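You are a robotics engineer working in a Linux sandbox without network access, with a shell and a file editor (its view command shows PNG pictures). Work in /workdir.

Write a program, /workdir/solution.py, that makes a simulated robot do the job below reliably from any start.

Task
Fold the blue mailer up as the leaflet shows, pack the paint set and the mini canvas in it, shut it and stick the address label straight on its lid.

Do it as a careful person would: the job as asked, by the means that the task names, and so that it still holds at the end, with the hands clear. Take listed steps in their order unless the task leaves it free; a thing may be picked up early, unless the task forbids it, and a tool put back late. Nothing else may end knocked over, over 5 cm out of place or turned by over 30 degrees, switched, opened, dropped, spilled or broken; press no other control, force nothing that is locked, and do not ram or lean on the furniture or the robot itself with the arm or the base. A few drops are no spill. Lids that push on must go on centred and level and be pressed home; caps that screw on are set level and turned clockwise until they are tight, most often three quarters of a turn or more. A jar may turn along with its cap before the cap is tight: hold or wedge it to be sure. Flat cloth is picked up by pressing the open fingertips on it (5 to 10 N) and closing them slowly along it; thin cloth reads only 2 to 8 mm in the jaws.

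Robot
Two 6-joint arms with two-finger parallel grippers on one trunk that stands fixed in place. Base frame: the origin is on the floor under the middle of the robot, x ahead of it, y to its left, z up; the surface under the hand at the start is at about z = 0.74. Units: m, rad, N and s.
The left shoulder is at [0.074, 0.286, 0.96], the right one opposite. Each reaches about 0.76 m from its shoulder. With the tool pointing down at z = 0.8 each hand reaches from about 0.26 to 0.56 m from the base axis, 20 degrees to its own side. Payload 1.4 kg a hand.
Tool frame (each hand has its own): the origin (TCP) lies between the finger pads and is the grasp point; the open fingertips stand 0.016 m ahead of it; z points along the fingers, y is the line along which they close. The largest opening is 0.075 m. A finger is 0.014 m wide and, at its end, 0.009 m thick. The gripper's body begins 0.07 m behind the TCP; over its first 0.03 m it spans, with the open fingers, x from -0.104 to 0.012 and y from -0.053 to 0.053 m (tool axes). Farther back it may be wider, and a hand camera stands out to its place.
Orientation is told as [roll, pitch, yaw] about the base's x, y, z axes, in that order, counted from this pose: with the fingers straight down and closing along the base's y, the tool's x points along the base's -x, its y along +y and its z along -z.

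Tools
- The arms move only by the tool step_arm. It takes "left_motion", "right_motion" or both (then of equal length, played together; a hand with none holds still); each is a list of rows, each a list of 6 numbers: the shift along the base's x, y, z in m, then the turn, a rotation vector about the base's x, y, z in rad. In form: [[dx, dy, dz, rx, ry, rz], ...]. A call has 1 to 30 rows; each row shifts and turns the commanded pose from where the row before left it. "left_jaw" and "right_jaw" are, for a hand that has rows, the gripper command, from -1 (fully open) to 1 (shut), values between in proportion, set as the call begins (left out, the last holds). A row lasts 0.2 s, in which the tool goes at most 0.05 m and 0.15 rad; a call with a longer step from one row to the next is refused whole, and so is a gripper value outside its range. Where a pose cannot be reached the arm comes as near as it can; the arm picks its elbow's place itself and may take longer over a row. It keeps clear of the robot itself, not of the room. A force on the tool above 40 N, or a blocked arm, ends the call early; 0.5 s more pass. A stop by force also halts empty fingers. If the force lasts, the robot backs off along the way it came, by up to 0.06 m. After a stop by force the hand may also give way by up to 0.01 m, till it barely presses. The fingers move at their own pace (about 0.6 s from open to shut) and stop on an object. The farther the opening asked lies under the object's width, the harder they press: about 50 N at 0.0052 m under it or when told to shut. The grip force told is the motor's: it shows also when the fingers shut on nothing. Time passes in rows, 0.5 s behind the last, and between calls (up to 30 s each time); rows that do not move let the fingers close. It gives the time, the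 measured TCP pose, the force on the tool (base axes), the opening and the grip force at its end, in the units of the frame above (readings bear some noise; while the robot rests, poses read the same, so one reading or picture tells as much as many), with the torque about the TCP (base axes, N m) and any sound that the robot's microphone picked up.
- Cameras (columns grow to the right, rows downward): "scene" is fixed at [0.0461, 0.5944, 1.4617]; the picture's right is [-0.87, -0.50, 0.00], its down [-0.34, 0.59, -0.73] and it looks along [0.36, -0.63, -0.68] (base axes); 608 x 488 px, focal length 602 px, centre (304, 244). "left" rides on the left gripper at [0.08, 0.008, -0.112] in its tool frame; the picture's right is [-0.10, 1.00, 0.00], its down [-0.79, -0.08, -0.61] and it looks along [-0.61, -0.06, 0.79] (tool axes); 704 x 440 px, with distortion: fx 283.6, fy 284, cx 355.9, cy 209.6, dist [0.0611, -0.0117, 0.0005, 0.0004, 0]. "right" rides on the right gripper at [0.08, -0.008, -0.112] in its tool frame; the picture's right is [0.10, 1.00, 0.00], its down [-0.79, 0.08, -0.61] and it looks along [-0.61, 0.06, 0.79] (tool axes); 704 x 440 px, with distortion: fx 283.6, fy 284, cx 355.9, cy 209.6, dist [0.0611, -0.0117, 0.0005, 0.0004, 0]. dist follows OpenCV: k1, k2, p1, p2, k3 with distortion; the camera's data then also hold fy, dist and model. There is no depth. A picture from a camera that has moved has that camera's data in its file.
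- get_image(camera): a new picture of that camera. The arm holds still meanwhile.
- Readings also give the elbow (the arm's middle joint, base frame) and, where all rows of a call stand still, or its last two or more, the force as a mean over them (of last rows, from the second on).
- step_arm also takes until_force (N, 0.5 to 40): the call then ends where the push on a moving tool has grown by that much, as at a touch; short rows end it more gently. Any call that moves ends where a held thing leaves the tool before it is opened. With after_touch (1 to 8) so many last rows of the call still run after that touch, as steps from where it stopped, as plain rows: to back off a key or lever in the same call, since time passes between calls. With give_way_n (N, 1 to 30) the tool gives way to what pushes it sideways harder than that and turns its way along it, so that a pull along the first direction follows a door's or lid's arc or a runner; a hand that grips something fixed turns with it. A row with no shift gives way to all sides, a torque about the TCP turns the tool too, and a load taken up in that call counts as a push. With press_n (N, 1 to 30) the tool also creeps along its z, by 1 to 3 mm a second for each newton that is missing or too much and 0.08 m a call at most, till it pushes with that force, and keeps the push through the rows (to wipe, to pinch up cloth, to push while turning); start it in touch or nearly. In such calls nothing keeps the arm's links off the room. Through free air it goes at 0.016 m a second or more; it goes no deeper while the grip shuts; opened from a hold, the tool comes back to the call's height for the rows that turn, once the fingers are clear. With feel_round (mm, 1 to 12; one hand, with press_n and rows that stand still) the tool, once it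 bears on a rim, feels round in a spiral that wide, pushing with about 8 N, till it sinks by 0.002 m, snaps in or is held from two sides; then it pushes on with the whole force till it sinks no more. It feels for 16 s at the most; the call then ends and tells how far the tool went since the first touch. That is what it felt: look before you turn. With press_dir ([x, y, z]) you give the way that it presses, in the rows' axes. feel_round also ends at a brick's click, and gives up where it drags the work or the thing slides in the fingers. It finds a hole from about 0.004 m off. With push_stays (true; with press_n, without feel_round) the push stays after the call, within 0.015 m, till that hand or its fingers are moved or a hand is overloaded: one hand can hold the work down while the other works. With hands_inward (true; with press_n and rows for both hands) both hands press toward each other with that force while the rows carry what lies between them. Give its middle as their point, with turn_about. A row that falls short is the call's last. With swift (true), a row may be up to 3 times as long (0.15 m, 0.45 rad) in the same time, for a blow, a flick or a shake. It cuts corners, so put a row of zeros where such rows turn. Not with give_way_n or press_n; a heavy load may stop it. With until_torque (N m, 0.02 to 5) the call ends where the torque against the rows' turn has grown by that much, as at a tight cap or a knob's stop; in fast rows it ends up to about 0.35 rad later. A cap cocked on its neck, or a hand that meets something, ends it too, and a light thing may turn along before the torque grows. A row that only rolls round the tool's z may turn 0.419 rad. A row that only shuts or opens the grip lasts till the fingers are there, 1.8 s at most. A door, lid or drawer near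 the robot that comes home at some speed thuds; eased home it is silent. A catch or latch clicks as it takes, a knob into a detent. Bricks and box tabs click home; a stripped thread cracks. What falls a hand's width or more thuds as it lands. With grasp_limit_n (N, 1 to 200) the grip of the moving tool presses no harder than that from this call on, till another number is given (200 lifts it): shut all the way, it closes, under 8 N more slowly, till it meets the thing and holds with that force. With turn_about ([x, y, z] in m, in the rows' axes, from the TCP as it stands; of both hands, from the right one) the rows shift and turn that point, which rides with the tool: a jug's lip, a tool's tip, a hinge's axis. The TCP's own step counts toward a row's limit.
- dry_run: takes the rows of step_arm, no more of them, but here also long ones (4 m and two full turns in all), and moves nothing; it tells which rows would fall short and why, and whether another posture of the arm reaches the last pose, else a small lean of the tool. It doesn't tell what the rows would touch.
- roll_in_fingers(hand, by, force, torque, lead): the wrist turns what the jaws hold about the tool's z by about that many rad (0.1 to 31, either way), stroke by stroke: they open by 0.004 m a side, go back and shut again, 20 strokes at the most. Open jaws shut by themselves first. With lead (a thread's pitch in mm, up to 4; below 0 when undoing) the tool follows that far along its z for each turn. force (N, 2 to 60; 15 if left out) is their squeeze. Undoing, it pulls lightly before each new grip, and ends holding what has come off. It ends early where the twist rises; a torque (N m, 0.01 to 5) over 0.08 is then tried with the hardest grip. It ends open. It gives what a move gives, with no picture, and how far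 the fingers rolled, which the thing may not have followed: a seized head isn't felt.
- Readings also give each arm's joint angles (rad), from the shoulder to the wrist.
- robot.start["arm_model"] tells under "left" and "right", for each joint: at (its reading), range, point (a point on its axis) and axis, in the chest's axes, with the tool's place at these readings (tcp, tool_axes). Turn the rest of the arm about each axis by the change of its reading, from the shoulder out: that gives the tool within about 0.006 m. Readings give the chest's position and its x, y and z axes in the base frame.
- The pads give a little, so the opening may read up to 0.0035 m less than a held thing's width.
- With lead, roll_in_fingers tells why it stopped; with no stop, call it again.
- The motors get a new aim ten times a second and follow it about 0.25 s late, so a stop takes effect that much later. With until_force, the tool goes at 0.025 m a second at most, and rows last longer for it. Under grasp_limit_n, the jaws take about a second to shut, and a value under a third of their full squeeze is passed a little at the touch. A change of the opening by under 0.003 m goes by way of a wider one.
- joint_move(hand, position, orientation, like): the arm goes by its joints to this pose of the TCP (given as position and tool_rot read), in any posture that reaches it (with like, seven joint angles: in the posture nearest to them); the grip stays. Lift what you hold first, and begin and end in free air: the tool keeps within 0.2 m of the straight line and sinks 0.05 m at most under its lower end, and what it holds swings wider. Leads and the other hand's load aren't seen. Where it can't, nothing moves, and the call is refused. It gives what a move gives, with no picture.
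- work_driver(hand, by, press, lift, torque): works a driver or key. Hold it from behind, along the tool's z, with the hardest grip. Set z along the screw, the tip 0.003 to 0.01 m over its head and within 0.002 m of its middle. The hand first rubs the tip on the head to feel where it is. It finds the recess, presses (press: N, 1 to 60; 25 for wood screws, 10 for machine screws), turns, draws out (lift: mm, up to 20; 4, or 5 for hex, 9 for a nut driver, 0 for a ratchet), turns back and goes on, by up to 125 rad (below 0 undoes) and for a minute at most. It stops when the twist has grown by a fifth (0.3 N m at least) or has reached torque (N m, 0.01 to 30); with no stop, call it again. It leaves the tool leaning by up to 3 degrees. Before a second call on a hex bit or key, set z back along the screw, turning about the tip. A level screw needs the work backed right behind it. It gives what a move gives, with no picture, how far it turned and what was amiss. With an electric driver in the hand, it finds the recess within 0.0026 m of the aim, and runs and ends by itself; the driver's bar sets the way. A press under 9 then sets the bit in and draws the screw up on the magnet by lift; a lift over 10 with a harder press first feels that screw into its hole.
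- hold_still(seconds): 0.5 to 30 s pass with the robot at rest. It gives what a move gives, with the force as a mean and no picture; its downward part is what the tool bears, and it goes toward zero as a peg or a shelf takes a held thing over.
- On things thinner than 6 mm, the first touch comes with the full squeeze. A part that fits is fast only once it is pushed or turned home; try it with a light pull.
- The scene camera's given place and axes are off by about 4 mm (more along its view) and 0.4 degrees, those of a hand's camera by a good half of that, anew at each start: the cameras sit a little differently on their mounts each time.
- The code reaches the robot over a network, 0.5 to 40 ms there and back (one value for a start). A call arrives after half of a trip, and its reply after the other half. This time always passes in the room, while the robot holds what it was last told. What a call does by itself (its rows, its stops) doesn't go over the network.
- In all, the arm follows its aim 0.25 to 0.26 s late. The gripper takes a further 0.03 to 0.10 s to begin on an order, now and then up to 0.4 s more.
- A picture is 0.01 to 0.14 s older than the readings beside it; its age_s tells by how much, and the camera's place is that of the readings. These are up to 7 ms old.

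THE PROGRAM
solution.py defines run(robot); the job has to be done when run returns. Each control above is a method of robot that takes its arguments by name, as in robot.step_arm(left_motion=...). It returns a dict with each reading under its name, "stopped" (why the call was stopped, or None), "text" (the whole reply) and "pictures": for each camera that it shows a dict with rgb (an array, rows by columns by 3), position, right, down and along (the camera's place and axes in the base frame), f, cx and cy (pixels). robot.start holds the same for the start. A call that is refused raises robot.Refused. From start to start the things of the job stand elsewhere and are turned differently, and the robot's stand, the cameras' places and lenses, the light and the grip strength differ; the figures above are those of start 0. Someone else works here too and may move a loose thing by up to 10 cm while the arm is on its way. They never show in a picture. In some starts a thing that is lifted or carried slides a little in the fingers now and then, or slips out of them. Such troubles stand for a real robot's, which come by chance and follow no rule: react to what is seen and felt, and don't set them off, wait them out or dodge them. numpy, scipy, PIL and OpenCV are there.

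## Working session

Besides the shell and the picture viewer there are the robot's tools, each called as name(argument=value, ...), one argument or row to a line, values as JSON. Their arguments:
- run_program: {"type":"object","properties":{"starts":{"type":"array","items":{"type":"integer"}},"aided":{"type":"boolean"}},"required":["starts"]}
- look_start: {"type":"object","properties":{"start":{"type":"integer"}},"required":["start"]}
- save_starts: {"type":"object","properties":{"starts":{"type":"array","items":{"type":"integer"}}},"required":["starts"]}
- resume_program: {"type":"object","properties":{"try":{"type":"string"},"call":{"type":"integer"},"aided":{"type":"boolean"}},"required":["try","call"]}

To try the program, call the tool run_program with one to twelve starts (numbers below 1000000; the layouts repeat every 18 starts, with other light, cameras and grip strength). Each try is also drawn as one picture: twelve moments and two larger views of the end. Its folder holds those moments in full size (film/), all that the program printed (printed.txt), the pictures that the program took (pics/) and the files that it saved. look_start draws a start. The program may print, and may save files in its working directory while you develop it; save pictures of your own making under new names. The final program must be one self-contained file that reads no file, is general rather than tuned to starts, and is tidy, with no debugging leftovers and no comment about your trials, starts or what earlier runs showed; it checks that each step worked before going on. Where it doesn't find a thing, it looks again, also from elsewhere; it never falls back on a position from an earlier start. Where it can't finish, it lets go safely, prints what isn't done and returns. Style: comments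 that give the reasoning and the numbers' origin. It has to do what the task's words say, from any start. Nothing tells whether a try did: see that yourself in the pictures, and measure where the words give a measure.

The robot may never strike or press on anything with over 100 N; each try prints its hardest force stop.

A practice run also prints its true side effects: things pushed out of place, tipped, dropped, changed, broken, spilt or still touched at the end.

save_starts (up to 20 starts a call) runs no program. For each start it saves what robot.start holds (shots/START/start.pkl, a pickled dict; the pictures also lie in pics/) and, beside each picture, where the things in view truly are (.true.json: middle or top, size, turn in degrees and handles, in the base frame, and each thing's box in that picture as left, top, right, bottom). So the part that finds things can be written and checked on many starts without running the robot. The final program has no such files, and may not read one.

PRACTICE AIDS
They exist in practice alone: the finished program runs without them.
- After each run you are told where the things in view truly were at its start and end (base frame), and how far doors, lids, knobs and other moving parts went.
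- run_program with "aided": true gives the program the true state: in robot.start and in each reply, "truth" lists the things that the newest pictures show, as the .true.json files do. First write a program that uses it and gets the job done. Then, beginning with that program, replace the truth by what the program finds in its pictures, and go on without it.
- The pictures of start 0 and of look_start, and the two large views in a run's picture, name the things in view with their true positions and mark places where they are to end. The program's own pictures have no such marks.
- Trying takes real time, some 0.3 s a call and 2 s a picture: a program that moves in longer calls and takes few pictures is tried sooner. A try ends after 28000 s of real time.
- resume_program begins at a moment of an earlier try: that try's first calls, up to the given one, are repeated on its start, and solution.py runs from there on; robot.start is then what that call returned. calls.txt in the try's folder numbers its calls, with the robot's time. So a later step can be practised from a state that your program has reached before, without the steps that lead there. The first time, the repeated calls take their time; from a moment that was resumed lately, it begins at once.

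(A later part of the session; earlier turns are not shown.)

```bash
cd /workdir; cat src/fold.py
```

```text
def straddle(crease, inner, lean, width, flip):
    """The hand with its jaws across a crease: the inner pad's tip at (outward, up), leaning inward by lean degrees."""
    R = rot(-math.radians(lean) * EY)
    return crease @ tool(np.array([inner[0], 0, inner[1]]) + R[:, 0] * width / 2, -R[:, 2], flip * R[:, 0])


def standing(crease, at, lean, width, flip, above=0.0):
    """The same with the inner finger standing on the card; as it leans it rolls onto its tip's far corner."""
    turn, thick = math.radians(lean), 0.0076
    inner = (at - thick * (1 - math.cos(turn)), CARD / 2 + above + thick * max(0, math.sin(turn)))
    return straddle(crease, inner, lean, width, flip)


APPROACH = np.array([pose([0, 0, -d]) for d in (0.008, 0.02, 0.04, 0.06)])
SLANTS = [(0, 0)] + list(itertools.product(range(0, 360, 30), (12, 24, 35)))


def floor_holds(m, states, spots, slants=SLANTS, facings=range(0, 360, 45), graze=0.0):
    """Ways to hold the mailer down with shut fingertips, clear of the panels in all these states."""
    keys = list(itertools.product(spots, slants, facings))
    return clear_holds(m, states, keys, [m.touching(*spot, m.leaning(*slant, facing), 1) for spot, slant, facing in keys], 0.1, graze)


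def wall_holds(m, states, side, places, slants, facings=range(0, 360, 45)):
    """The same on top of a locked side wall."""
    keys = list(itertools.product(places, slants, facings))
    return clear_holds(m, states, keys, [standing_on(m.at("floor", side * 85, v, HEIGHT), m.leaning(*slant, facing))
                                         for v, slant, facing in keys], 0.04)


def rim_holds(m, states, places):
    """The same on the outer edge of either side wall, clear of the lid as it comes down between them."""
    keys = [((side, v), (90 - side * (90 + turn), lean), facing) for side, v, turn, lean, facing
            in itertools.product((1, -1), places, (-35, 0, 35), (15, 28), range(0, 360, 45))]
    return clear_holds(m, states, keys, [with_tip(m.at("floor", side * 89, v, HEIGHT), m.leaning(*slant, facing))
                                         for (side, v), slant, facing in keys], 0.05, 0.002)


def standing_on(point, axes):
    """The tool pose with the lowest part of the shut fingertips on a point."""
    corners = (FINGER_EDGES[:4] - TIP * EZ) @ axes.T
    weights = np.exp(-corners[:, 2] / 0.001)
    return with_tip(point - np.r_[weights @ corners[:, :2] / weights.sum(), corners[:, 2].min()], axes)


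def clear_holds(m, states, keys, poses, approach, graze=0.0):
    poses = np.array(poses)
    above = poses @ pose([0, 0, -approach])
    gap = np.min([state.gap(placed(poses, upper(SHUT_HAND, 0.012))) + graze for state in states]
                 + [m.gap(placed(poses @ pose([0, 0, -d]), SHUT_HAND)) for d in np.linspace(0.3, 1, 3) * approach], 0)
    return [Way([A, T], SHUT_HAND, key, key[1][1] * 1e-4 + max(0, 0.009 - g), presses=True)
            for A, T, key, g in zip(above, poses, keys, gap) if g > 0.005]


class Crease(Step):
    """Folds a flap of the flat blank with one hand.

    One finger holds the card down at the crease, the other takes the flap's cut edge by friction, and the hand
    rocks. Each stroke leaves the flap steeper, until the edge slides up the pad and the jaws shut on the flap.
    """
    ROCK = 42   # less gains too little a stroke against the card's spring-back

    def __init__(self, flap, length, places, goal=None, upright=85, dwell=10, enough=57):
        self.flap, self.length, self.places, self.goal, self.enough = flap, length / 1000, places, goal, enough
        self.upright, self.dwell = upright, dwell
        self.name = f"crease the {flap if isinstance(flap, str) else flap[0]} flap"
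        self.end = ("inner", flap[1]) if flap[0] == "top" else flap

    def done(self, m, tries):
        return m.slope(self.end) > (self.upright - 4 * max(0, tries - 1) if self.goal else self.enough)

    def states(self, m):
        return [m, m.folded({self.flap: 90})]

    def ways(self, m):
        ways = []
        for along, flip in itertools.product(self.places, (1, -1)):
            C = m.crease(self.flap, along)
            poses = [standing(C, -0.01, 0, 0.075, flip, 0.075), standing(C, -0.004, 0, 0.075, flip),
                     standing(C, -0.004, self.ROCK, 0.075, flip), standing(C, -0.004, self.ROCK, 0, flip),
                     standing(C, -0.004, 0, 0, flip)]
            if self.goal:
                poses += [standing(C, -0.048, 47, 0.05, flip), standing(C, -self.length, 0, 0.075, flip)]
            balls = [placed(T, upper(OPEN_HAND if k < 3 else SHUT_HAND, 0.03)) for k, T in enumerate(poses)]
            if m.gap(np.vstack(balls), [self.flap, self.end]) > 0.006:
                ways.append(Way(poses, OPEN_HAND, (along, flip)))
        self.support = [1000 * apply(m.crease(self.flap, along), [out, 0, 0])[:2]
                        for along in self.places for out in (-0.015, 0.02)]
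        return ways

    def run(self, bench, arm, way, *_):
        station, idle = bench.mailer.T, 0
        # On the flat card the outer finger must reach down to the table, 3 mm under the inner one.
        dip = -3.5
        bench.travel(arm, station @ way.poses[0], 0.075)
        while (rest := bench.mailer.slope(self.end)) <= self.enough:
            before = bench.mailer.crease(self.flap, way.how[0])
            self.stroke(bench, arm, *way.how, dip if rest < 8 else 0)
            bench.look(arm)
            if bench.mailer.slope(self.end) < rest + 3:
                idle += 1
                # If the card has slid, the inner finger didn't hold it; if not, the outer one passed over its edge.
                dip += 2.5 if (inv(before) @ bench.mailer.crease(self.flap, way.how[0]))[0, 3] < -0.005 else -2
            if idle > 2 or np.linalg.norm((bench.mailer.T - station)[:3, 3]) > 0.035:
                raise Trouble("a flap doesn't stay up")
        for _ in range(3 if self.goal else 0):
            self.fold_over(bench, arm, *way.how)
            bench.look(arm)
            if self.done(bench.mailer, 0) or np.linalg.norm((bench.mailer.T - station)[:3, 3]) > 0.035:
                break
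        if not self.goal:
            bench.rig.move({arm: shifted(arm.aim, 0.075 * EZ)}, speed=0.15)

    def stroke(self, bench, arm, along, flip, lean):
        rig, rest = bench.rig, bench.mailer.slope(self.end)
        C = Mailer(bench.mailer.T).crease(self.flap, along)

        def aim(lean, width, force=0, above=0.0, at=-0.004, rise=0.0):
            T = standing(C, at, lean, width, flip, above) @ pose([0, 0, -rise])
            return arm.loaded(T, -force * EZ, apply(C, [at - 0.004, 0, CARD / 2]) if lean >= 0 else None)

        def rise(width):
            """A stiff flap's edge may stick on the pad as the jaws close, so the hand rises with it."""
            height = math.sqrt(max(0, self.length ** 2 - width ** 2)) - self.length * math.sin(math.radians(rest))
            return max(0, height) if steep and self.end == self.flap else 0

        def rock(width, force, rise=0.0):
            rig.move({arm: [aim(lean, width - 0.00012 * lean * (width > 0.01), force, rise=rise)
                            for lean in np.linspace(0, self.ROCK, 6)]}, speed=0.06, again=1)

        # Under 33 degrees, the friction angle of pad and card, the edge can't slide up the pad.
        steep = rest > 34
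        width = self.length * math.cos(math.radians(rest)) + 0.004
        wide = min(0.075, width + 0.012)
        at = -0.004 - (wide - width) / 2
        rig.move({arm: aim(lean, wide, 0, 0.008, at)}, speed=0.15, jaws={arm: wide})
        rig.settle(arm)
        rig.move({arm: [aim(lean, wide, 0, -0.002, at), aim(lean, wide, 14, 0, at)]}, speed=0.08)
        for _ in range(6):
            ask, before = min(width, arm.opening) - 0.012, arm.opening
            middle = (width + ask) / 2 if steep else width
            rig.play({arm: [aim(lean, middle, 14 if steep else 16, rise=rise(middle))] * 2}, {arm: ask},
                     again=2, grasp_limit_n=16 if steep else 11)
            width = min(width + 0.004, arm.opening)
            if width < 0.7 * self.length or (arm.opening > before - 0.003 and arm.squeeze > 7):
                break
        if width < 0.7 * self.length and rest > 15:
            for width in np.linspace(width, 0, 4)[1:]:
                rig.play({arm: [aim(0, max(width, CARD), 10, at=-0.004 if width else -0.002, rise=rise(width))] * 2},
                         {arm: width}, again=2, grasp_limit_n=25)
            high = max(0, rise(0) - 0.004)
            rock(CARD, 10 if high else 14, high)
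            rig.move({arm: [aim(20, CARD, 8, rise=high), aim(0, CARD, 2, rise=high)]}, speed=0.1)
            rig.play({arm: [aim(0, 0.075, 0, high + above, -0.0375) for above in (0.002, 0.008, 0.008)]}, {arm: 0.075})
        elif width < 0.7 * self.length:
            rig.move({arm: [aim(0, width, 0, 0.008)] * 3}, jaws={arm: 0.075})
        else:
            rock(width, 19)
            rig.play({arm: [aim(self.ROCK, (arm.opening + 0.075) / 2, 10)] + [aim(self.ROCK, 0.075, 5)] * 2},
                     {arm: 0.075})
            rig.move({arm: [aim(self.ROCK, 0.075, 0, 0.004), aim(self.ROCK / 2, 0.075, 0, 0.006),
                            aim(0, 0.075, 0, 0.008)]}, speed=0.1)

    def fold_over(self, bench, arm, along, flip):
        """The inner finger holds the card down farther in, and the outer one pushes the flap over toward it."""
        rig, C = bench.rig, bench.mailer.crease(self.flap, along)
        rest = math.radians(bench.mailer.angles[self.flap])
        # The steeper the flap stands already, the farther in the jaws reach, and the longer their lever may be.
        at = -min(self.length + 0.003, 0.07 - self.length * math.cos(rest))
        hinge, lever = np.array([at - 0.0076, CARD / 2]), 0.7 * self.length + 0.75 * max(0, -at - 0.05)
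        span = np.ptp(PANELS[self.flap][3] @ np.abs(PANELS[self.flap][2][1::-1]))

        def push(angle):
            """The outer fingertip on the flap; the inner one keeps pressing with 11 N besides."""
            turn = math.radians(angle)
            normal = np.array([-math.sin(turn), math.cos(turn)])
            chord = lever * np.array([math.cos(turn), math.sin(turn)]) - CARD / 2 * normal - hinge
            width = np.linalg.norm(chord) - 0.0076
            T = standing(C, at, math.degrees(math.atan2(chord[1], chord[0])), width, flip)
            down = max(0, -normal[1]) * crease_moment(span, angle) / lever
            force = max(17, 11 + down)
            x, z = hinge + chord * down / force
            rig.move({arm: arm.loaded(T, -force * EZ, apply(C, [x, 0, z]))}, speed=0.08, jaws={arm: width},
                     again=2, grasp_limit_n=40)

        above = standing(C, at, 0, 0.075, flip, 0.075)
        if arm.aim[2, 3] > above[2, 3] - 0.02:
            rig.move({arm: above}, speed=0.1, jaws={arm: 0.075})
        rig.move({arm: [standing(C, at, 0, 0.075, flip, 0.008), standing(C, at, 0, 0.075, flip, -0.002),
                        arm.loaded(standing(C, at, 0, 0.075, flip), -14 * EZ)]}, speed=0.08, jaws={arm: 0.075})
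        for angle in np.arange(self.goal, 90, -12)[::-1]:
            push(angle)
        rig.wait(self.dwell if at < -self.length + 0.004 else 4)
        for angle in (self.goal - 20, 120, 100):
            push(angle)
        rig.move({arm: standing(C, at, 5, 0.075, flip, 0.005)}, speed=0.1, jaws={arm: 0.075})
        rig.move({arm: above}, speed=0.15)


class BackWall(Step):
    """Lifts the lid by its flap, takes hold of the lid itself and pushes the back wall over with it."""
    name = "fold the back wall"
    support = [(0, 0), (0, 49), (0, -30)]
    LIFT = [(0, 90), (20, 68), (40, 46), (60, 24), (80, 0)]                # back wall, tuck flap
    PUSH = np.array([(38, 6), (55, -7), (70, -22), (92, -44), (120, -75), (138, -98), (150, -96), (180, -100)])   # back wall, lid
    PINCH, GRIP = 215, 182   # mm on the blank
    FREE, GOAL = 134, 169   # from the first on, pressing straight down will do, and the other hand makes way

    def done(self, m, tries):
        return m.angles["back"] > 62

    def pushed(self, m, angle):
        return m.folded({"back": angle, "lid": np.interp(angle, *self.PUSH.T), "tuck": 0})

    def states(self, m):
        return [m.folded({"back": b, "lid": 0, "tuck": t}) for b, t in self.LIFT] + [
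            self.pushed(m, 110), self.pushed(m, self.FREE + 6), m.folded({"back": 76, "lid": -48, "tuck": 15})]

    def duties(self, m):
        # Only a slot is left between the two walls, so the fingers stand with their thin way across it.
        slants = [(math.degrees(math.atan2(v, u)), math.hypot(u, v)) for u in (-20, -10, 0, 10, 20) for v in (0, -4)]
        spots = [("floor", u, v) for u in (-45, -25, 0, 25, 45) for v in (-13, -18)]
        m = m.folded({"front": min(m.angles["front"], 91)})   # it yields to their taper
        return [floor_holds(m, self.states(m), spots, slants, (0, 180), 0.003)]

    def ways(self, m):
        ways = []
        for u, flip, tilt in itertools.product((-25, 25), (1, -1), (0, -20, 20)):
            first = m.grasping("tuck", u, self.PINCH, flip, tilt)
            lift = [m.folded({"back": b, "lid": 0, "tuck": t}).grasping("tuck", u, self.PINCH, flip, tilt) for b, t in self.LIFT]
            push = [self.on_lid(m, b, u, flip, tilt) for b in (38, 110, 140, self.GOAL)]
            last = self.released(m, u, flip, tilt)
            poses = [shifted(first, -0.06 * first[:3, 2]), first] + lift + push + [shifted(last, -0.09 * last[:3, 2])]
            if self.pushed(m, 110).gap(placed(push[1], AJAR_HAND), ["lid", "tuck"]) > 0.004:
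                ways.append(Way(poses, AJAR_HAND, (u, flip, tilt), abs(tilt) * 1e-4, shared=[slice(-2)]))
        return ways

    def released(self, m, u, flip, tilt):
        return m.folded({"back": 93, "lid": -50}).grasping("lid", u, self.GRIP, flip, tilt)

    def on_lid(self, m, angle, u, flip, tilt):
        return self.pushed(m, angle).grasping("lid", u, self.GRIP, flip, tilt)

    def run(self, bench, arm, way, holder, hold):
        rig, m = bench.rig, bench.mailer
        u, *how = way.how
        wall, depth = 0.0592, self.GRIP / 1000 - 0.1082

        def on_flap(back, tuck):
            return m.folded({"back": back, "lid": 0, "tuck": tuck}).grasping("tuck", u, self.PINCH, *how)

        def tips():
            return apply(inv(m.crease("back")), tip_of(arm.now()))[[0, 2]]

        def wall_angle():
            bend = math.acos(np.clip((tips() @ tips() - wall ** 2 - depth ** 2) / (2 * wall * depth), -1, 1))
            return math.degrees(math.atan2(*tips()[::-1]) + math.atan2(depth * math.sin(bend), wall + depth * math.cos(bend)))

        def sunk(angle):
            """The wall's angle by the fingertips' height alone; the lid gives by 6 degrees between the pads."""
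            slope = math.radians(self.pushed(m, angle).slope("lid") - 6)
            return 180 - math.degrees(math.asin(np.clip((tips()[1] - depth * math.sin(slope)) / wall, 0, 1)))
< truncated lines 265-289 >
...), 145)
                rig.move({arm: [aim(angle)] * 2}, speed=0.06)
        rig.move({arm: aim(self.FREE + 2, straight_down=True)}, speed=0.06)
        bench.let_go(holder)
        bench.mailer = self.pushed(m, self.FREE + 4)
        bench.park(holder)
        angle = self.GOAL - 6
        rig.move({arm: [aim(a, straight_down=True) for a in np.linspace(self.FREE + 8, angle, 3)]}, speed=0.06)
        for _ in range(4):
            if sunk(angle) < self.GOAL - 2 and arm.force[2] < 28:
                angle = min(angle + self.GOAL - sunk(angle), angle + 8, 180)
                rig.move({arm: [aim(angle, straight_down=True)] * 2}, speed=0.06)
        rig.wait(12)
        debug_look(bench, arm, "back", angle, wall_angle(), sunk(angle))
        rig.move({arm: [self.on_lid(m, angle, u, *how) for angle in (150, 130, 110)] + [self.released(m, u, *how)]}, speed=0.08)
        rig.grip({arm: 0.02})
        rig.move({arm: shifted(arm.aim, -0.09 * arm.aim[:3, 2])}, speed=0.15)
        bench.mailer = m.folded({"back": 90, "lid": -55, "tuck": 30})
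        bench.look(arm)


def side_holds(m, states, side, firm=False):
    """Holds at the far end from the side that is being worked on. Only those on the floor keep it from tipping."""
    far = lambda turn: 90 + side * (90 + turn)
    slants = [(0, 0)] + [(far(turn), lean) for turn in (-50, 0, 50) for lean in (14, 26)]
    if m.angles["outer", -side] < 8 and not firm:
        return floor_holds(m, states, [(("outer", -side), -side * 118, 0)], slants)
    if m.locked(-side) and not firm:
        return wall_holds(m, states, -side, (-15, 15), slants)
    return floor_holds(m, states, [("floor", -side * u, v) for u in (28, 43) for v in (-20, -5, 15)],
                       [(far(turn), lean) for turn in (-20, 0, 20, 40) for lean in (18, 27)],
                       [far(turn) for turn in range(-60, 61, 20)])


class Ear(Step):
    """Pinches an ear from above and turns it round its upright crease, so that its wall bears no load."""
    OUT, UP, GOAL, LET_GO = 35, 31, 146, 106   # mm from the ear's crease and from its wall's; degrees

    def __init__(self, wall, side):
        self.wall, self.ear, self.side, self.name = wall, (wall + " ear", side), side, f"turn a {wall} ear in"
        self.upward, self.opposite = (EY, "front ear") if wall == "back" else (-EY, "back ear")

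    def done(self, m, tries):
        return m.angles[self.ear] > 62

    def pinching(self, m, angle, flip, tilt):
        # An ear that is turned in would strike the floor if its wall leaned inward.
        F = m.folded({self.ear: angle, self.wall: np.interp(angle, (0, 40), (m.angles[self.wall], 90.5))}).frame(self.ear)
        tip = apply(F, (self.side * (85 + self.OUT) * EX + (49 + self.UP) * self.upward + 1.5 * EZ) / 1000)
        lean = math.radians(tilt)
        return tool(tip, -F[:3, :3] @ (math.cos(lean) * self.upward + math.sin(lean) * self.side * EX), flip * F[:3, 2])

    def duties(self, m):
        return [side_holds(m, [m], self.side)]

    def ways(self, m):
        ways, rest = [], m.angles[self.ear]
        for ahead, flip, tilt in itertools.product((0, 20, 40), (1, -1), (0, -7, -14, 8, 18)):
            # The open jaws may start ahead of the ear, which saves the wrist some of its turn.
            first, width = rest + ahead, 0.022 + 0.07 * math.tan(math.radians(ahead))
            poses = np.array([self.pinching(m, angle, flip, tilt) for angle in np.linspace(first, self.GOAL, 17)])
            last = self.pinching(m, self.LET_GO, flip, tilt)
            gap = min(m.gap(placed(poses[0] @ np.r_[[np.eye(4)], APPROACH], hand_shape(min(width, 0.075))), [self.ear]).min(),
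                      m.gap(placed(poses, SHUT_HAND), [self.ear, (self.opposite, self.side)]).min() + 0.004)
            if gap > 0.003 and width < 0.085:
                poses = [poses[0] @ pose([0, 0, -0.05]), *poses[::4], last @ pose([0, 0, -0.05])]
                ways.append(Way(poses, AJAR_HAND, (first, width, flip, tilt),
                                max(0, 0.008 - gap) + 1e-4 * abs(tilt) + 5e-5 * ahead))
        return ways

    def run(self, bench, arm, way, holder, hold):
        rig, m = bench.rig, bench.mailer
        first, width, *how = way.how
        bench.press(holder, hold, 14)
        bench.travel(arm, m.T @ way.poses[0], width)
        rig.move({arm: m.T @ way.poses[1]}, speed=0.1)
        rig.grip({arm: 0}, grasp_limit_n=200)
        if not 0.001 < arm.opening < 0.006:
            raise Trouble("the jaws missed the ear")
        twist = crease_moment(0.054, self.GOAL) * m.crease(self.ear)[:3, 1]
        rig.move({arm: [self.pinching(m, angle, *how) for angle in np.linspace(first, self.GOAL - 15, 6)]
                  + [arm.loaded(self.pinching(m, self.GOAL, *how), np.zeros(3), torque=-twist)]}, speed=0.08)
        rig.wait(8)
        rig.move({arm: [self.pinching(m, angle, *how) for angle in np.linspace(self.GOAL, self.LET_GO, 4)]}, speed=0.08)
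        rig.grip({arm: 0.014})
        rig.move({arm: m.T @ way.poses[-1]}, speed=0.15)
        bench.let_go(holder)
        bench.look(arm)


def with_side(m, side, outer, slope):
    """The mailer with an outer wall at one angle and the inner wall at another slope."""
    # The two creases beside the narrow strip on top share the bend.
    top = (slope - outer) / 2
    return m.folded({("outer", side): outer, ("top", side): top, ("inner", side): slope - outer - top})


class RollOver(Step):
    """The jaws lift an outer wall by its inner one; then one finger tips that over, and the jaws shut on both."""
    name = "roll a side wall over"
    LIFT = [(20, 84), (40, 93), (59, 102)]   # outer wall, slope of the inner wall
    # The same, with the wrist's lean outward and how far down the inner wall its finger is.
    CLOSE = [(45, 152, 45, 40), (62, 155, 45, 40), (80, 165, 40, 40), (90, 185, 38, 36), (90, 205, 38, 26), (90, 230, 38, 17)]
    HOME = [(90, 234, 18, 22), (90, 242, 4, 30), (90, 252, 0, 38), (90, 270, 0, 39), (90, 270, 0, 43)]

    def __init__(self, side):
        self.side, self.outer, self.inner, self.clicks = side, ("outer", side), ("inner", side), 0

    def done(self, m, tries):
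        # Tabs that have missed their slots can stand on the floor and look just the same.
        return m.locked(self.side) and (self.clicks > 0 or tries > 2)

    def raised(self, m):
        return m if m.angles[self.outer] > 18 else m.folded({self.outer: 28})

    def states(self, m):
        return [m, m.folded({self.outer: 86}), with_side(m, self.side, 90, 180)]

    def duties(self, m):
        return [] if m.locked(self.side) else [side_holds(m, self.states(m), self.side, firm=self.raised(m) is not m)]

    def axes(self, m, flip, tilt, lean):
        """Out from the wall, up along the fingers, and the tool's axes."""
        out, _, up = (m.crease(self.outer)[:3, :3] @ rot(math.radians(lean) * EY)).T
        return out, up, tool(0 * EZ, -rot(math.radians(tilt) * out) @ up, flip * out)[:3, :3]

    def lifting(self, m, v, flip, tilt):
        """With the inner wall pinched: where it stands, on its way up, and where it will stay."""
        rest = (m.angles[self.outer], m.slope(self.inner))
        return [with_tip(with_side(m, self.side, outer, slope).at(self.inner, self.side * 186, v),
                         self.axes(m, flip, tilt, 90 - slope)[2])
                for outer, slope in [rest] + self.LIFT + [(30, 28 + rest[1] - rest[0])]]

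    def jaws(self, m, v, flip, tilt, outer, slope, lean, reach, width=None):
        """The hand's pose and opening with one finger so far down the inner wall and the other at the outer wall."""
        s, (out, up, axes) = self.side, self.axes(m, flip, tilt, lean)
        m = with_side(m, s, outer, slope)
        face = m.way(self.inner, 0, 0, -1)
        tip = m.at(self.inner, s * (154.1 + reach), v, 0) + 0.0076 * max(0, out @ face) * face
        if width is None:
            wall = np.array([m.at(self.outer, s * u, v, 0) - tip for u in np.linspace(100, 148.8, 25)])
            width = (wall @ out)[wall @ up >= min(0, (wall @ up).max())].max()
        return with_tip(tip + out * width / 2, axes), width

    def stroke(self, m, *how):
        """From clear of the walls as they stand to where the inner one hangs over the ears."""
        outer, slope = m.angles[self.outer], m.slope(self.inner)
        lean = np.interp(slope, (170, 215), (45, 38))
        keys = [(outer, slope - 22, lean, 36)] + [(outer + 4, s, lean, 40) for s in (135, 150) if s > slope]
        width = min(0.075, self.jaws(m, *how, *keys[-1])[1] + 0.009)
        keys = [(*key, width) for key in keys] + [key for key in self.CLOSE[:-1] if key[0] > outer + 8 and key[1] > slope]
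        return [self.jaws(m, *how, *key) for key in keys + self.CLOSE[-1:]]

    def ways(self, m):
        ways = []
        own = [(part, self.side) for part in ("outer", "top", "inner", "front ear", "back ear")]
        for how in itertools.product((-26, -16, -8, 8, 16, 26), (1, -1), (0, -7, 7, -16, 16, -25, 25)):
            stroke = [self.jaws(m, *how, *key) for key in self.CLOSE[-1:] + self.HOME[1::3]]
            if not m.locked(self.side):
                stroke = self.stroke(self.raised(m), *how) + stroke[1:]
            poses = [T for T, _ in stroke]
            gap = min(m.gap(placed(T, hand_shape(width)), own) for T, width in stroke)
            if self.raised(m) is not m:
                poses = self.lifting(m, *how)[::3] + poses
            if gap > 0.003:
                poses = [poses[0] @ pose([0, 0, -0.045])] + poses + [poses[-1] @ pose([0, 0, -0.062])]
                ways.append(Way(poses, hand_shape(0.045), how, max(0, 0.008 - gap) + 1e-4 * abs(how[2]),
                                shared=[slice(-3)]))
        return ways

    def run(self, bench, arm, way, holder, hold=None):
        rig, m, clicks = bench.rig, bench.mailer, bench.rig.clicks
        try:
            if hold:
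                bench.press(holder, hold, 20)
                if self.raised(m) is not m:
                    self.lift(bench, arm, way)
                self.roll(bench, arm, way.how, holder)
            else:
                bench.travel(arm, m.T @ way.poses[-1], 0.03)
            self.lock(bench, arm, way)
        finally:
            self.clicks += rig.clicks - clicks

    def lift(self, bench, arm, way):
        rig = bench.rig
        first, *lift, last = self.lifting(bench.mailer, *way.how)
        bench.travel(arm, bench.mailer.T @ way.poses[0], 0.032)
        rig.move({arm: first}, speed=0.1)
        rig.grip({arm: 0}, grasp_limit_n=200)
        rig.move({arm: lift}, speed=0.06)
        rig.wait(4)
        if arm.opening < 0.001:
            raise Trouble("the jaws lost the side wall")
        rig.move({arm: last}, speed=0.08)
        rig.grip({arm: 0.026})
        rig.move({arm: last @ pose([0, 0, -0.045])}, speed=0.12)
        bench.mailer = self.raised(bench.mailer)
        bench.look(arm)
        if self.raised(bench.mailer) is not bench.mailer:
            raise Trouble("a side wall doesn't stay up")

    def roll(self, bench, arm, how, holder):
        rig, m = bench.rig, bench.mailer
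        stroke = self.stroke(m, *how)
        bench.travel(arm, stroke[0][0] @ pose([0, 0, -0.02]), stroke[0][1])
        for T, width in stroke:
            rig.move({arm: T}, speed=0.08, jaws={arm: width}, grasp_limit_n=50)
        debug_side(bench, arm, self.side, 'rolled')
        self.bear_down(bench, arm, how, 10)
        bench.let_go(holder)
        bench.mailer = with_side(m, self.side, 90, 230)
        bench.park(holder)

    def bear_down(self, bench, arm, how, seconds):
        """The slanted pad presses on the inner wall's upper edge, which bends the outer crease of the two alone.

        Left to itself that crease stops at 70 degrees with the tabs barely in; set further, it pushes them home.
        """
        T, width = self.jaws(bench.mailer, *how, *self.CLOSE[-1])
        bench.rig.move({arm: arm.loaded(shifted(T, -0.004 * EZ), -push_for(self.side) * EZ)}, speed=0.04, jaws={arm: width}, again=1)
        debug_side(bench, arm, self.side, 'borne', push_for(self.side))
        bench.rig.wait(seconds)
        bench.rig.move({arm: T}, speed=0.06)
        debug_side(bench, arm, self.side, 'eased')

    def lock(self, bench, arm, way):
        """The jaws hold both walls flat together, the tabs over their slots, and slide down them."""
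        rig, clicks, m = bench.rig, bench.rig.clicks, bench.mailer
        *swing, (clamp, _), (home, _) = (self.jaws(m, *way.how, *key) for key in self.HOME)
        for attempt in range(3):
            if attempt:
                for lean, reach in ((0, 14), (13, 14), (26, 15)):
                    T, width = self.jaws(m, *way.how, 90, 270, lean, reach)
                    rig.move({arm: arm.loaded(T, -0.5 * lean * EZ)}, speed=0.05, jaws={arm: 0.0085}, again=1, grasp_limit_n=50) if not lean else cock(self, bench, arm, way.how, lean)
                    debug_side(bench, arm, self.side, 'cock', lean)
                if rig.clicks > clicks:
                    break
                self.bear_down(bench, arm, way.how, 6)
            for T, width in swing[2 * m.locked(self.side) * (not attempt):]:
                rig.move({arm: T}, speed=0.05, jaws={arm: width}, again=1, grasp_limit_n=50)
            debug_side(bench, arm, self.side, 'swung')
            # On their way the tabs scrape over the floor; a harder squeeze than it takes would lift them again.
            for width in (0.008, 0.0065, 0.004):
                rig.play({arm: [clamp] * 4}, {arm: width}, again=1, grasp_limit_n=50)
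                debug_side(bench, arm, self.side, 'clamp')
                if arm.opening < 0.0098:
                    break
            if rig.clicks == clicks:
                rig.move({arm: arm.loaded(home, -8 * EZ)}, speed=0.025, again=1)
                debug_side(bench, arm, self.side, 'drag')
            if rig.clicks > clicks or self.clicks:
                break
        locked = rig.clicks > clicks or self.clicks > 0
        # Walls that have not locked spring apart and outward, and would cling to the fingers.
        aside = (not locked) * 0.008 * m.way("floor", self.side, 0, 0)
        rig.move({arm: shifted(arm.now(), aside)}, jaws={arm: 0.03 if locked else 0.075})
        rig.move({arm: shifted(m.T @ way.poses[-1], aside)}, speed=0.1)
        bench.mailer = with_side(m, self.side, 90, 270)
        bench.look(arm)


def cock(step, bench, arm, how, lean):
    m = with_side(bench.mailer, step.side, 90, 270)
    out, up, axes = step.axes(m, *how[1:], lean)
    corner = m.at("floor", step.side * 80.3, how[0], HEIGHT + 1)
    tip = corner - 0.014 * up
    width = (0.0096 - (tip - corner) @ m.way("floor", step.side, 0, 0)) / math.cos(math.radians(lean))
    T = with_tip(tip + out * width / 2, axes)
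    bench.rig.move({arm: arm.loaded(T, -(10 + 0.4 * lean) * EZ, corner)}, speed=0.04, jaws={arm: width - 0.0015}, again=1, grasp_limit_n=50)
```

```bash
cd /workdir; sed -n 262,292p src/fold.py; cat src/pack.py
```

```text
            """The wall's angle by the fingertips' height alone; the lid gives by 6 degrees between the pads."""
            slope = math.radians(self.pushed(m, angle).slope("lid") - 6)
            return 180 - math.degrees(math.asin(np.clip((tips()[1] - depth * math.sin(slope)) / wall, 0, 1)))

        def aim(angle, straight_down=False):
            """With the load that the two creases put on the hand, and a push that keeps the floor from tipping."""
            now = self.pushed(m, angle)
            twist = crease_moment(0.157, -now.angles["lid"])
            normal = now.way("back", 0, 0, 1)
            push = 0.65 * (crease_moment(0.17, angle) + twist) / wall
            push = push * EZ / normal[2] if straight_down else push * normal - 4 * now.way("back", 0, 1, 0)
            return arm.loaded(self.on_lid(m, angle, u, *how), push, now.at("lid", u, 108.2), 0.7 * twist * now.way("lid", -1, 0, 0))

        bench.press(holder, hold, 21)
        bench.travel(arm, m.T @ way.poses[0], 0.032)
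        rig.move({arm: m.T @ way.poses[1]}, speed=0.05)
        rig.grip({arm: 0}, grasp_limit_n=200)
        rig.move({arm: [on_flap(*key) for key in self.LIFT]}, speed=0.1)
        # The grip is changed where wall and lid stay by themselves, or a fingertip would catch in the flap's crease.
        rig.move({arm: [on_flap(60, 8), on_flap(38, 18)]}, speed=0.1)
        rig.grip({arm: 0.04})
        rig.move({arm: self.on_lid(m, 38, u, *how)}, speed=0.06)
        rig.grip({arm: 0})
        angle = 122
        rig.move({arm: [aim(a) for a in (55, 70, 85, 100, 112, angle)]}, speed=0.06)
        for _ in range(4):
            if wall_angle() < self.FREE - 2:
                angle = min(angle + 0.9 * (self.FREE - wall_angle()), 145)
                rig.move({arm: [aim(angle)] * 2}, speed=0.06)
        rig.move({arm: aim(self.FREE + 2, straight_down=True)}, speed=0.06)
        bench.let_go(holder)


class BendTuck(Step):
    """Pinches the tuck flap again and bends it forward, while it keeps the lid down."""
    name = "bend the tuck flap"
    BEND = [(-75, 75), (-92, 110), (-92, 128)]   # lid, tuck flap
    LET_GO = (-66, 82)

    def done(self, m, tries):
        return m.angles["tuck"] > 58

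    def states(self, m):
        return [m, m.folded({"lid": self.BEND[0][0], "tuck": 40}), m.folded({"lid": self.BEND[-1][0], "tuck": 90})]

    def duties(self, m):
        slants = [(0, 0)] + list(itertools.product(range(180, 361, 30), (10, 20)))
        return [floor_holds(m, [m], [("floor", u, -22) for u in (-35, 0, 35)], slants, (0, 180)) + rim_holds(m, [m], (-35,))]

    def pinching(self, m, lid, tuck, u, flip, tilt):
        return m.folded({"lid": lid, "tuck": tuck}).grasping("tuck", u, 217, flip, tilt)

    def ways(self, m):
        ways = []
        for how in itertools.product((-25, 25), (1, -1), (0, -15, 15)):
            # The jaws come over the flap nearly upright, and turn it that far as they shut.
            keys = [(m.angles["lid"], max(m.angles["tuck"], 75 - m.slope("lid")))] + self.BEND + [self.LET_GO]
            poses = [self.pinching(m, *key, *how) for key in keys]
            gap = min(m.folded({"lid": lid}).gap(placed(T, upper(SHUT_HAND, 0.01)), ["tuck"]) for T, (lid, _) in zip(poses, keys))
            if gap > 0.004:
                poses = [poses[0] @ pose([0, 0, -0.06])] + poses + [poses[-1] @ pose([0, 0, -0.06])]
                ways.append(Way(poses, AJAR_HAND, how, max(0, 0.01 - gap) + 1e-4 * abs(how[2])))
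        return ways

    def run(self, bench, arm, way, holder, hold):
        rig, m, poses = bench.rig, bench.mailer, list(bench.mailer.T @ way.poses)
        bench.press(holder, hold, 18)
        bench.travel(arm, poses[0], 0.07)
        rig.move({arm: poses[1]}, speed=0.1)
        rig.play({arm: [arm.aim] * 6}, {arm: 0}, grasp_limit_n=200)
        if not 0.001 < arm.opening < 0.007:
            raise Trouble("the jaws missed the tuck flap")
        lid, tuck = self.BEND[-1]
        bent, twist = m.folded({"lid": lid}), crease_moment(0.147, tuck - 15)
        last = arm.loaded(poses[-3], 1.5 * twist / 0.095 * bent.way("lid", 0, 0, -1), bent.at("lid", way.how[0], 203),
                          twist * m.T[:3, 0])
        rig.move({arm: poses[2:-3] + [last]}, speed=0.08)
        rig.wait(10)
        debug_look(bench, arm, "tuck")
        rig.move({arm: poses[-2]}, speed=0.08)
        rig.grip({arm: 0.03})
        rig.move({arm: poses[-1]}, speed=0.15)
        bench.let_go(holder)
        bench.look(arm)


class Pack(Step):
    """Lays a thing lengthwise into the middle of the box, on what is there already."""

    def __init__(self, bench, thing, level):
        self.bench, self.thing, self.name = bench, thing, f"pack the {thing.name}"
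        self.place = pose([0, 0.001, CARD + level])

    def done(self, m, tries):
        return self.thing.packed

    def ways(self, m):
        ways = []
        for (arm, tilt), (gap, _) in self.bench.grasps_on(self.thing).items():
            for flip in (1, -1):
                G = self.place @ self.thing.grasp(flip, tilt)
                poses = np.array([shifted(G, 0.075 * EZ), shifted(G, 0.03 * EZ), G])
                shape = hand_shape(2 * self.thing.half[1] + 0.008)
                inside = m.gap(placed(poses, upper(shape, 0.01))).min()
                if inside > -0.001:   # the box gives way to a finger that grazes it
                    ways.append(Way(poses, shape, (flip, tilt), max(0, GOOD - gap) / 2 + 1e-4 * abs(tilt), only=arm))
        return ways

    def run(self, bench, arm, way, *_):
        bench.carry(self.thing, arm, *way.how, bench.mailer.T @ self.place, 0.075)
        bench.look(arm)


class Shut(Step):
    """One finger brings the lid over; with the other it pinches the tuck flap in and takes it past the front wall."""
    name = "shut the lid"
    ON_LID, ON_FLAP = 32, 27   # mm from the flap's crease
    # The lid's slope, the wrist's lean backward, and the finger's distance from the flap's crease. It stays near that
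    # crease until the flap points below the other finger, or lid and flap would jam between the two.
    OVER = np.array([(20, 22, 26), (60, 22, 24), (90, 22, 17), (110, 18, 16), (125, 13, 19), (134, 10, 25), (136, 10, ON_LID)])
    # The lid's slope and the flap's angle. From 106 degrees on, the flap's edge passes inside the front wall.
    TUCK = [(137, 102), (138, 122), (148, 122), (159, 121)]

    def __init__(self, afterwards):
        self.afterwards = afterwards

    def done(self, m, tries):
        return m.slope("lid") > 170

    def closing(self, m, slope, tuck=None):
        return m.folded({"back": 90, "lid": slope - 90, "tuck": m.angles["tuck"] if tuck is None else tuck})

    def states(self, m):
        return [m] + [self.closing(m, slope) for slope in (90, 135)] + [self.closing(m, 180, 90)]

    def sequel(self, m):
        # The shut box has nothing left to slide it by.
        return self.afterwards, self.closing(m, 180, 90).folded({("wing", side): 90 for side in (1, -1)})

    def duties(self, m):
        return [rim_holds(m, self.states(m), (-25, 0, 25))]

    def pushing(self, m, u, flip, tilt, slope, lean, reach, width=0.075):
        """The hand's pose with the rear finger on the lid."""
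        m = self.closing(m, slope)
        tip, back = m.at("lid", u, 203 - reach, 0), m.T[:3, :3] @ rot(-math.radians(lean) * EX) @ EY
        # While the lid hangs back, it is its free end that the finger touches.
        tip = tip + max(0, (m.at("lid", u, 204.5, 0) - tip) @ back) * back
        return tool(tip - back * width / 2, -rot(math.radians(tilt) * back) @ cross(m.T[:3, 0], back), flip * back)

    def pinching(self, m, u, flip, tilt, slope, tuck):
        """The hand's pose and opening with the other finger on the flap as well."""
        bent = self.closing(m, slope, tuck)
        chord = (bent.at("lid", u, 203 - self.ON_LID, 0) - bent.at("tuck", u, 203 + self.ON_FLAP, 0)) @ m.T[:3, :3]
        width = np.linalg.norm(chord)
        return self.pushing(m, u, flip, tilt, slope, math.degrees(math.atan2(-chord[2], chord[1])), self.ON_LID, width), width

    def over(self, m):
        first = min(m.slope("lid") - 8, 122)
        return [(first, *(np.interp(first, self.OVER[:, 0], column) for column in self.OVER.T[1:]))] + [
            key for key in self.OVER if key[0] > first + 5]

    def ways(self, m):
        ways = []
        for how in itertools.product((-25, 0, 25), (1, -1), (0, -15, 15)):
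            poses = [self.pushing(m, *how, *key) for key in self.over(m)]
            poses += [self.pinching(m, *how, *key)[0] for key in self.TUCK[1::2]] + [self.pushing(m, *how, 180, 0, self.ON_LID)]
            ways.append(Way([poses[0] @ pose([0, 0, -0.07])] + poses + [shifted(poses[-1], 0.05 * EZ)], OPEN_HAND, how,
                            1e-4 * abs(how[2]) + 4e-5 * abs(how[0])))
        return ways

    def run(self, bench, arm, way, holder, hold):
        rig, m, how = bench.rig, bench.mailer, way.how

        def aim(T, slope, reach=self.ON_LID, down=False, more=0):
            """With the push that the lid's crease asks for."""
            lid = self.closing(m, slope)
            normal = lid.way("lid", 0, 0, 1)
            push = crease_moment(0.157, max(13, slope - 90)) / (0.095 - reach / 1000) * (slope > m.slope("lid"))
            push = (push + more) * (EZ / normal[2] if down else normal)
            return arm.loaded(T, push, lid.at("lid", how[0], 203 - reach, 0))

        bench.press(holder, hold, 18)
        bench.travel(arm, m.T @ way.poses[0], 0.075)
        rig.move({arm: [aim(self.pushing(m, *how, *key), key[0], key[2]) for key in self.over(m)]}, speed=0.08)
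        debug_lid(bench, arm, "over")
        rig.insist(arm, self.pushing(m, *how, *self.OVER[-1]))
        debug_lid(bench, arm, "insist")
        for slope, tuck in [(136, None)] + self.TUCK:
            T, width = self.pinching(m, *how, slope, tuck)
            rig.move({arm: aim(T, slope, down=slope > 137)}, speed=0.06, jaws={arm: width}, grasp_limit_n=40)
            debug_lid(bench, arm, "tuck", slope, tuck, round(width * 1000))
        for opening in (width + 0.012, 0.075):
            rig.move({arm: aim(self.pushing(m, *how, 162, -8, self.ON_LID, opening), 162, down=True)}, speed=0.06, jaws={arm: opening})
            debug_lid(bench, arm, "open")
        home = self.pushing(m, *how, 181, 0, self.ON_LID)
        for more in (4, 14):
            rig.move({arm: aim(home, 181, more=more)}, speed=0.05)
            debug_lid(bench, arm, "home", more)
        # Held shut for a while, the lid's crease gives up a part of its spring.
        rig.wait(15)
        rig.move({arm: [home, m.T @ way.poses[-1]]}, speed=0.1)
        debug_lid(bench, arm, "free")
        bench.let_go(holder)
        bench.mailer = self.sequel(m)[1]
        bench.look(arm)


class StickLabel(Step):
    """Peels the label off its feeder by its free end and lays it on the lid, where the other hand pins it."""
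    name = "stick the label on"
    SPOT = np.array([0.018, 0.0015, HEIGHT / 1000])   # as the leaflet draws it
    PINCH, EDGE = -0.024, -0.014   # along the label: the fingertips, and the feeder's edge, where it bends
    # While it is laid, the fingertips' height and how far they fall back, so that the far end stays where it lands.
    LAY = [(0.075, -0.018), (0.05, -0.018), (0.034, -0.016), (0.02, -0.008), (0.009, -0.002), (0.003, 0)]

    def __init__(self, bench, turn):
        self.bench, self.label, self.place = bench, bench.label, pose(self.SPOT, rot(math.radians(turn) * EZ))

    def done(self, m, tries):
        return self.label.packed

    def pinching(self, aside, bend, flip):
        """In the label's frame: the hand comes from one side by some degrees and bends the end up by some more."""
        R = rot(-math.radians(bend) * EX)
        return tool(self.EDGE * EY + R @ ((self.PINCH - self.EDGE) * EY), R @ rot(math.radians(aside) * EZ) @ EY, flip * R @ EZ)

    def picks(self):
        """For each arm and angle of the hand on the label: the clearance and the grasp."""
        bench, found = self.bench, {}
        bench.note_things(without=self.label)
        for arm, aside, flip, bend in itertools.product(bench.arms, (0, 20, -20, 40, -40), (1, -1), (30, 40, 50, 60)):
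            G = shifted(self.label.T, self.label.height * EZ) @ self.pinching(aside, bend, flip)
            way = Way([G @ pose([0, 0, -0.03]), G, shifted(G, 0.08 * EZ)], AJAR_HAND, None)
            gap = min(way.clearance(arm, np.eye(4)[None], bench.room, True)[0], 2 * GOOD) - 5e-5 * bend
            feeder = box_distance(placed(G, upper(AJAR_HAND, 0.02))[:, :3], *self.label.box()).min()
            if feeder > 0.008 and gap > found.get((arm, aside, flip), (0.002,))[0]:
                found[arm, aside, flip] = (gap, G)
        bench.note_things()
        return found

    def duties(self, m):
        spot = apply(self.place, 0.012 * EY)
        slants = [(0, 0)] + list(itertools.product(math.degrees(yaw_of(self.place)) + np.arange(0, 181, 45), (15, 30)))
        keys = list(itertools.product([None], slants, range(0, 360, 45)))
        return [clear_holds(m, [m], keys, [standing_on(spot, m.leaning(*slant, facing)) for _, slant, facing in keys], 0.05)]

    def ways(self, m):
        ways = []
        for ((arm, aside, flip), (gap, _)), bend in itertools.product(self.picks().items(), (35, 50)):
            G = self.pinching(aside, bend, flip)
            poses = [self.place @ shifted(G, (up + 0.005 * (bend < 40)) * EZ - back * EY) for up, back in self.LAY]
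            away = shifted(poses[-1], -0.035 * self.place[:3, 1] + 0.004 * EZ)
            if m.gap(placed(poses[-1], upper(SHUT_HAND, 0.025))) > 0.002:
                ways.append(Way(poses + [away, shifted(away, 0.05 * EZ)], SHUT_HAND, (aside, flip, bend),
                                max(0, GOOD - gap) / 2 + 5e-5 * abs(aside), only=arm, shared=[slice(-3, None)]))
        return ways

    def run(self, bench, arm, way, holder, hold):
        rig, label, poses = bench.rig, self.label, list(bench.mailer.T @ way.poses)
        bench.park(holder)
        G = self.picks()[(arm, *way.how[:2])][1]
        bench.note_things(without=label)
        bench.travel(arm, shifted(G @ pose([0, 0, -0.03]), 0.03 * EZ), 0.036)
        G = bench.confirm(label, arm) @ G
        rig.move({arm: [G @ pose([0, 0, -0.03]), G]}, speed=0.05)
        rig.play({arm: [arm.aim] * 6}, {arm: 0}, grasp_limit_n=20)
        out = -label.T[:3, 1]
        rig.move({arm: [shifted(G, way * out + up * EZ) for way, up in ((0.005, 0.015), (-0.005, 0.04), (-0.01, 0.08))]},
                 speed=0.04)
        arm.load = np.array([[0, 0, 0.035, 0.01], [0, 0, 0.06, 0.015]])
        bench.travel(arm, poses[0])
        arm.load = arm.load[:0]
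        label_note(bench, arm, 'above')
        rig.move({arm: poses[1:-2]}, speed=0.04)
        label_note(bench, arm, 'laid')
        bench.press(holder, hold, 9, first=False)
        label_note(bench, arm, 'pinned')
        rig.move({arm: shifted(arm.aim, 0.003 * EZ)}, jaws={arm: 0.008})
        rig.move({arm: poses[-2]}, speed=0.02)
        label_note(bench, arm, 'back')
        rig.move({arm: poses[-1]}, speed=0.1)
        bench.let_go(holder)
        label_note(bench, arm, 'free')
        label.packed = True
        bench.look(holder)


class SmoothLabel(Step):
    """Dabs the label down all over."""
    name = "press the label down"

    def done(self, m, tries):
        return tries > 0

    def ways(self, m):
        return [Way([with_tip(StickLabel.SPOT + [0, v, up], m.leaning(0, 0, facing))
                     for v, up in ((0, 0.05), (-0.03, 0), (0.03, 0))], OPEN_HAND, facing) for facing in (90, 270)]

    def run(self, bench, arm, way, *_):
        rig, (above, first, last) = bench.rig, bench.mailer.T @ way.poses
        bench.travel(arm, above, 0.034)
        for width, shares in ((0.034, np.linspace(0.05, 0.95, 5)), (0.01, np.linspace(0.95, 0.05, 5))):
            dabs = [between(first, last, share) for share in shares]
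            rig.move({arm: [P for T in dabs for P in (shifted(T, 0.008 * EZ), shifted(T, -0.002 * EZ),
                                                      *[arm.loaded(T, -6 * EZ)] * 3, shifted(T, 0.008 * EZ))]},
                     speed=0.05, jaws={arm: width})
        rig.move({arm: above}, speed=0.15)
        label_note(bench, arm, 'smooth')
        bench.look(arm)
```

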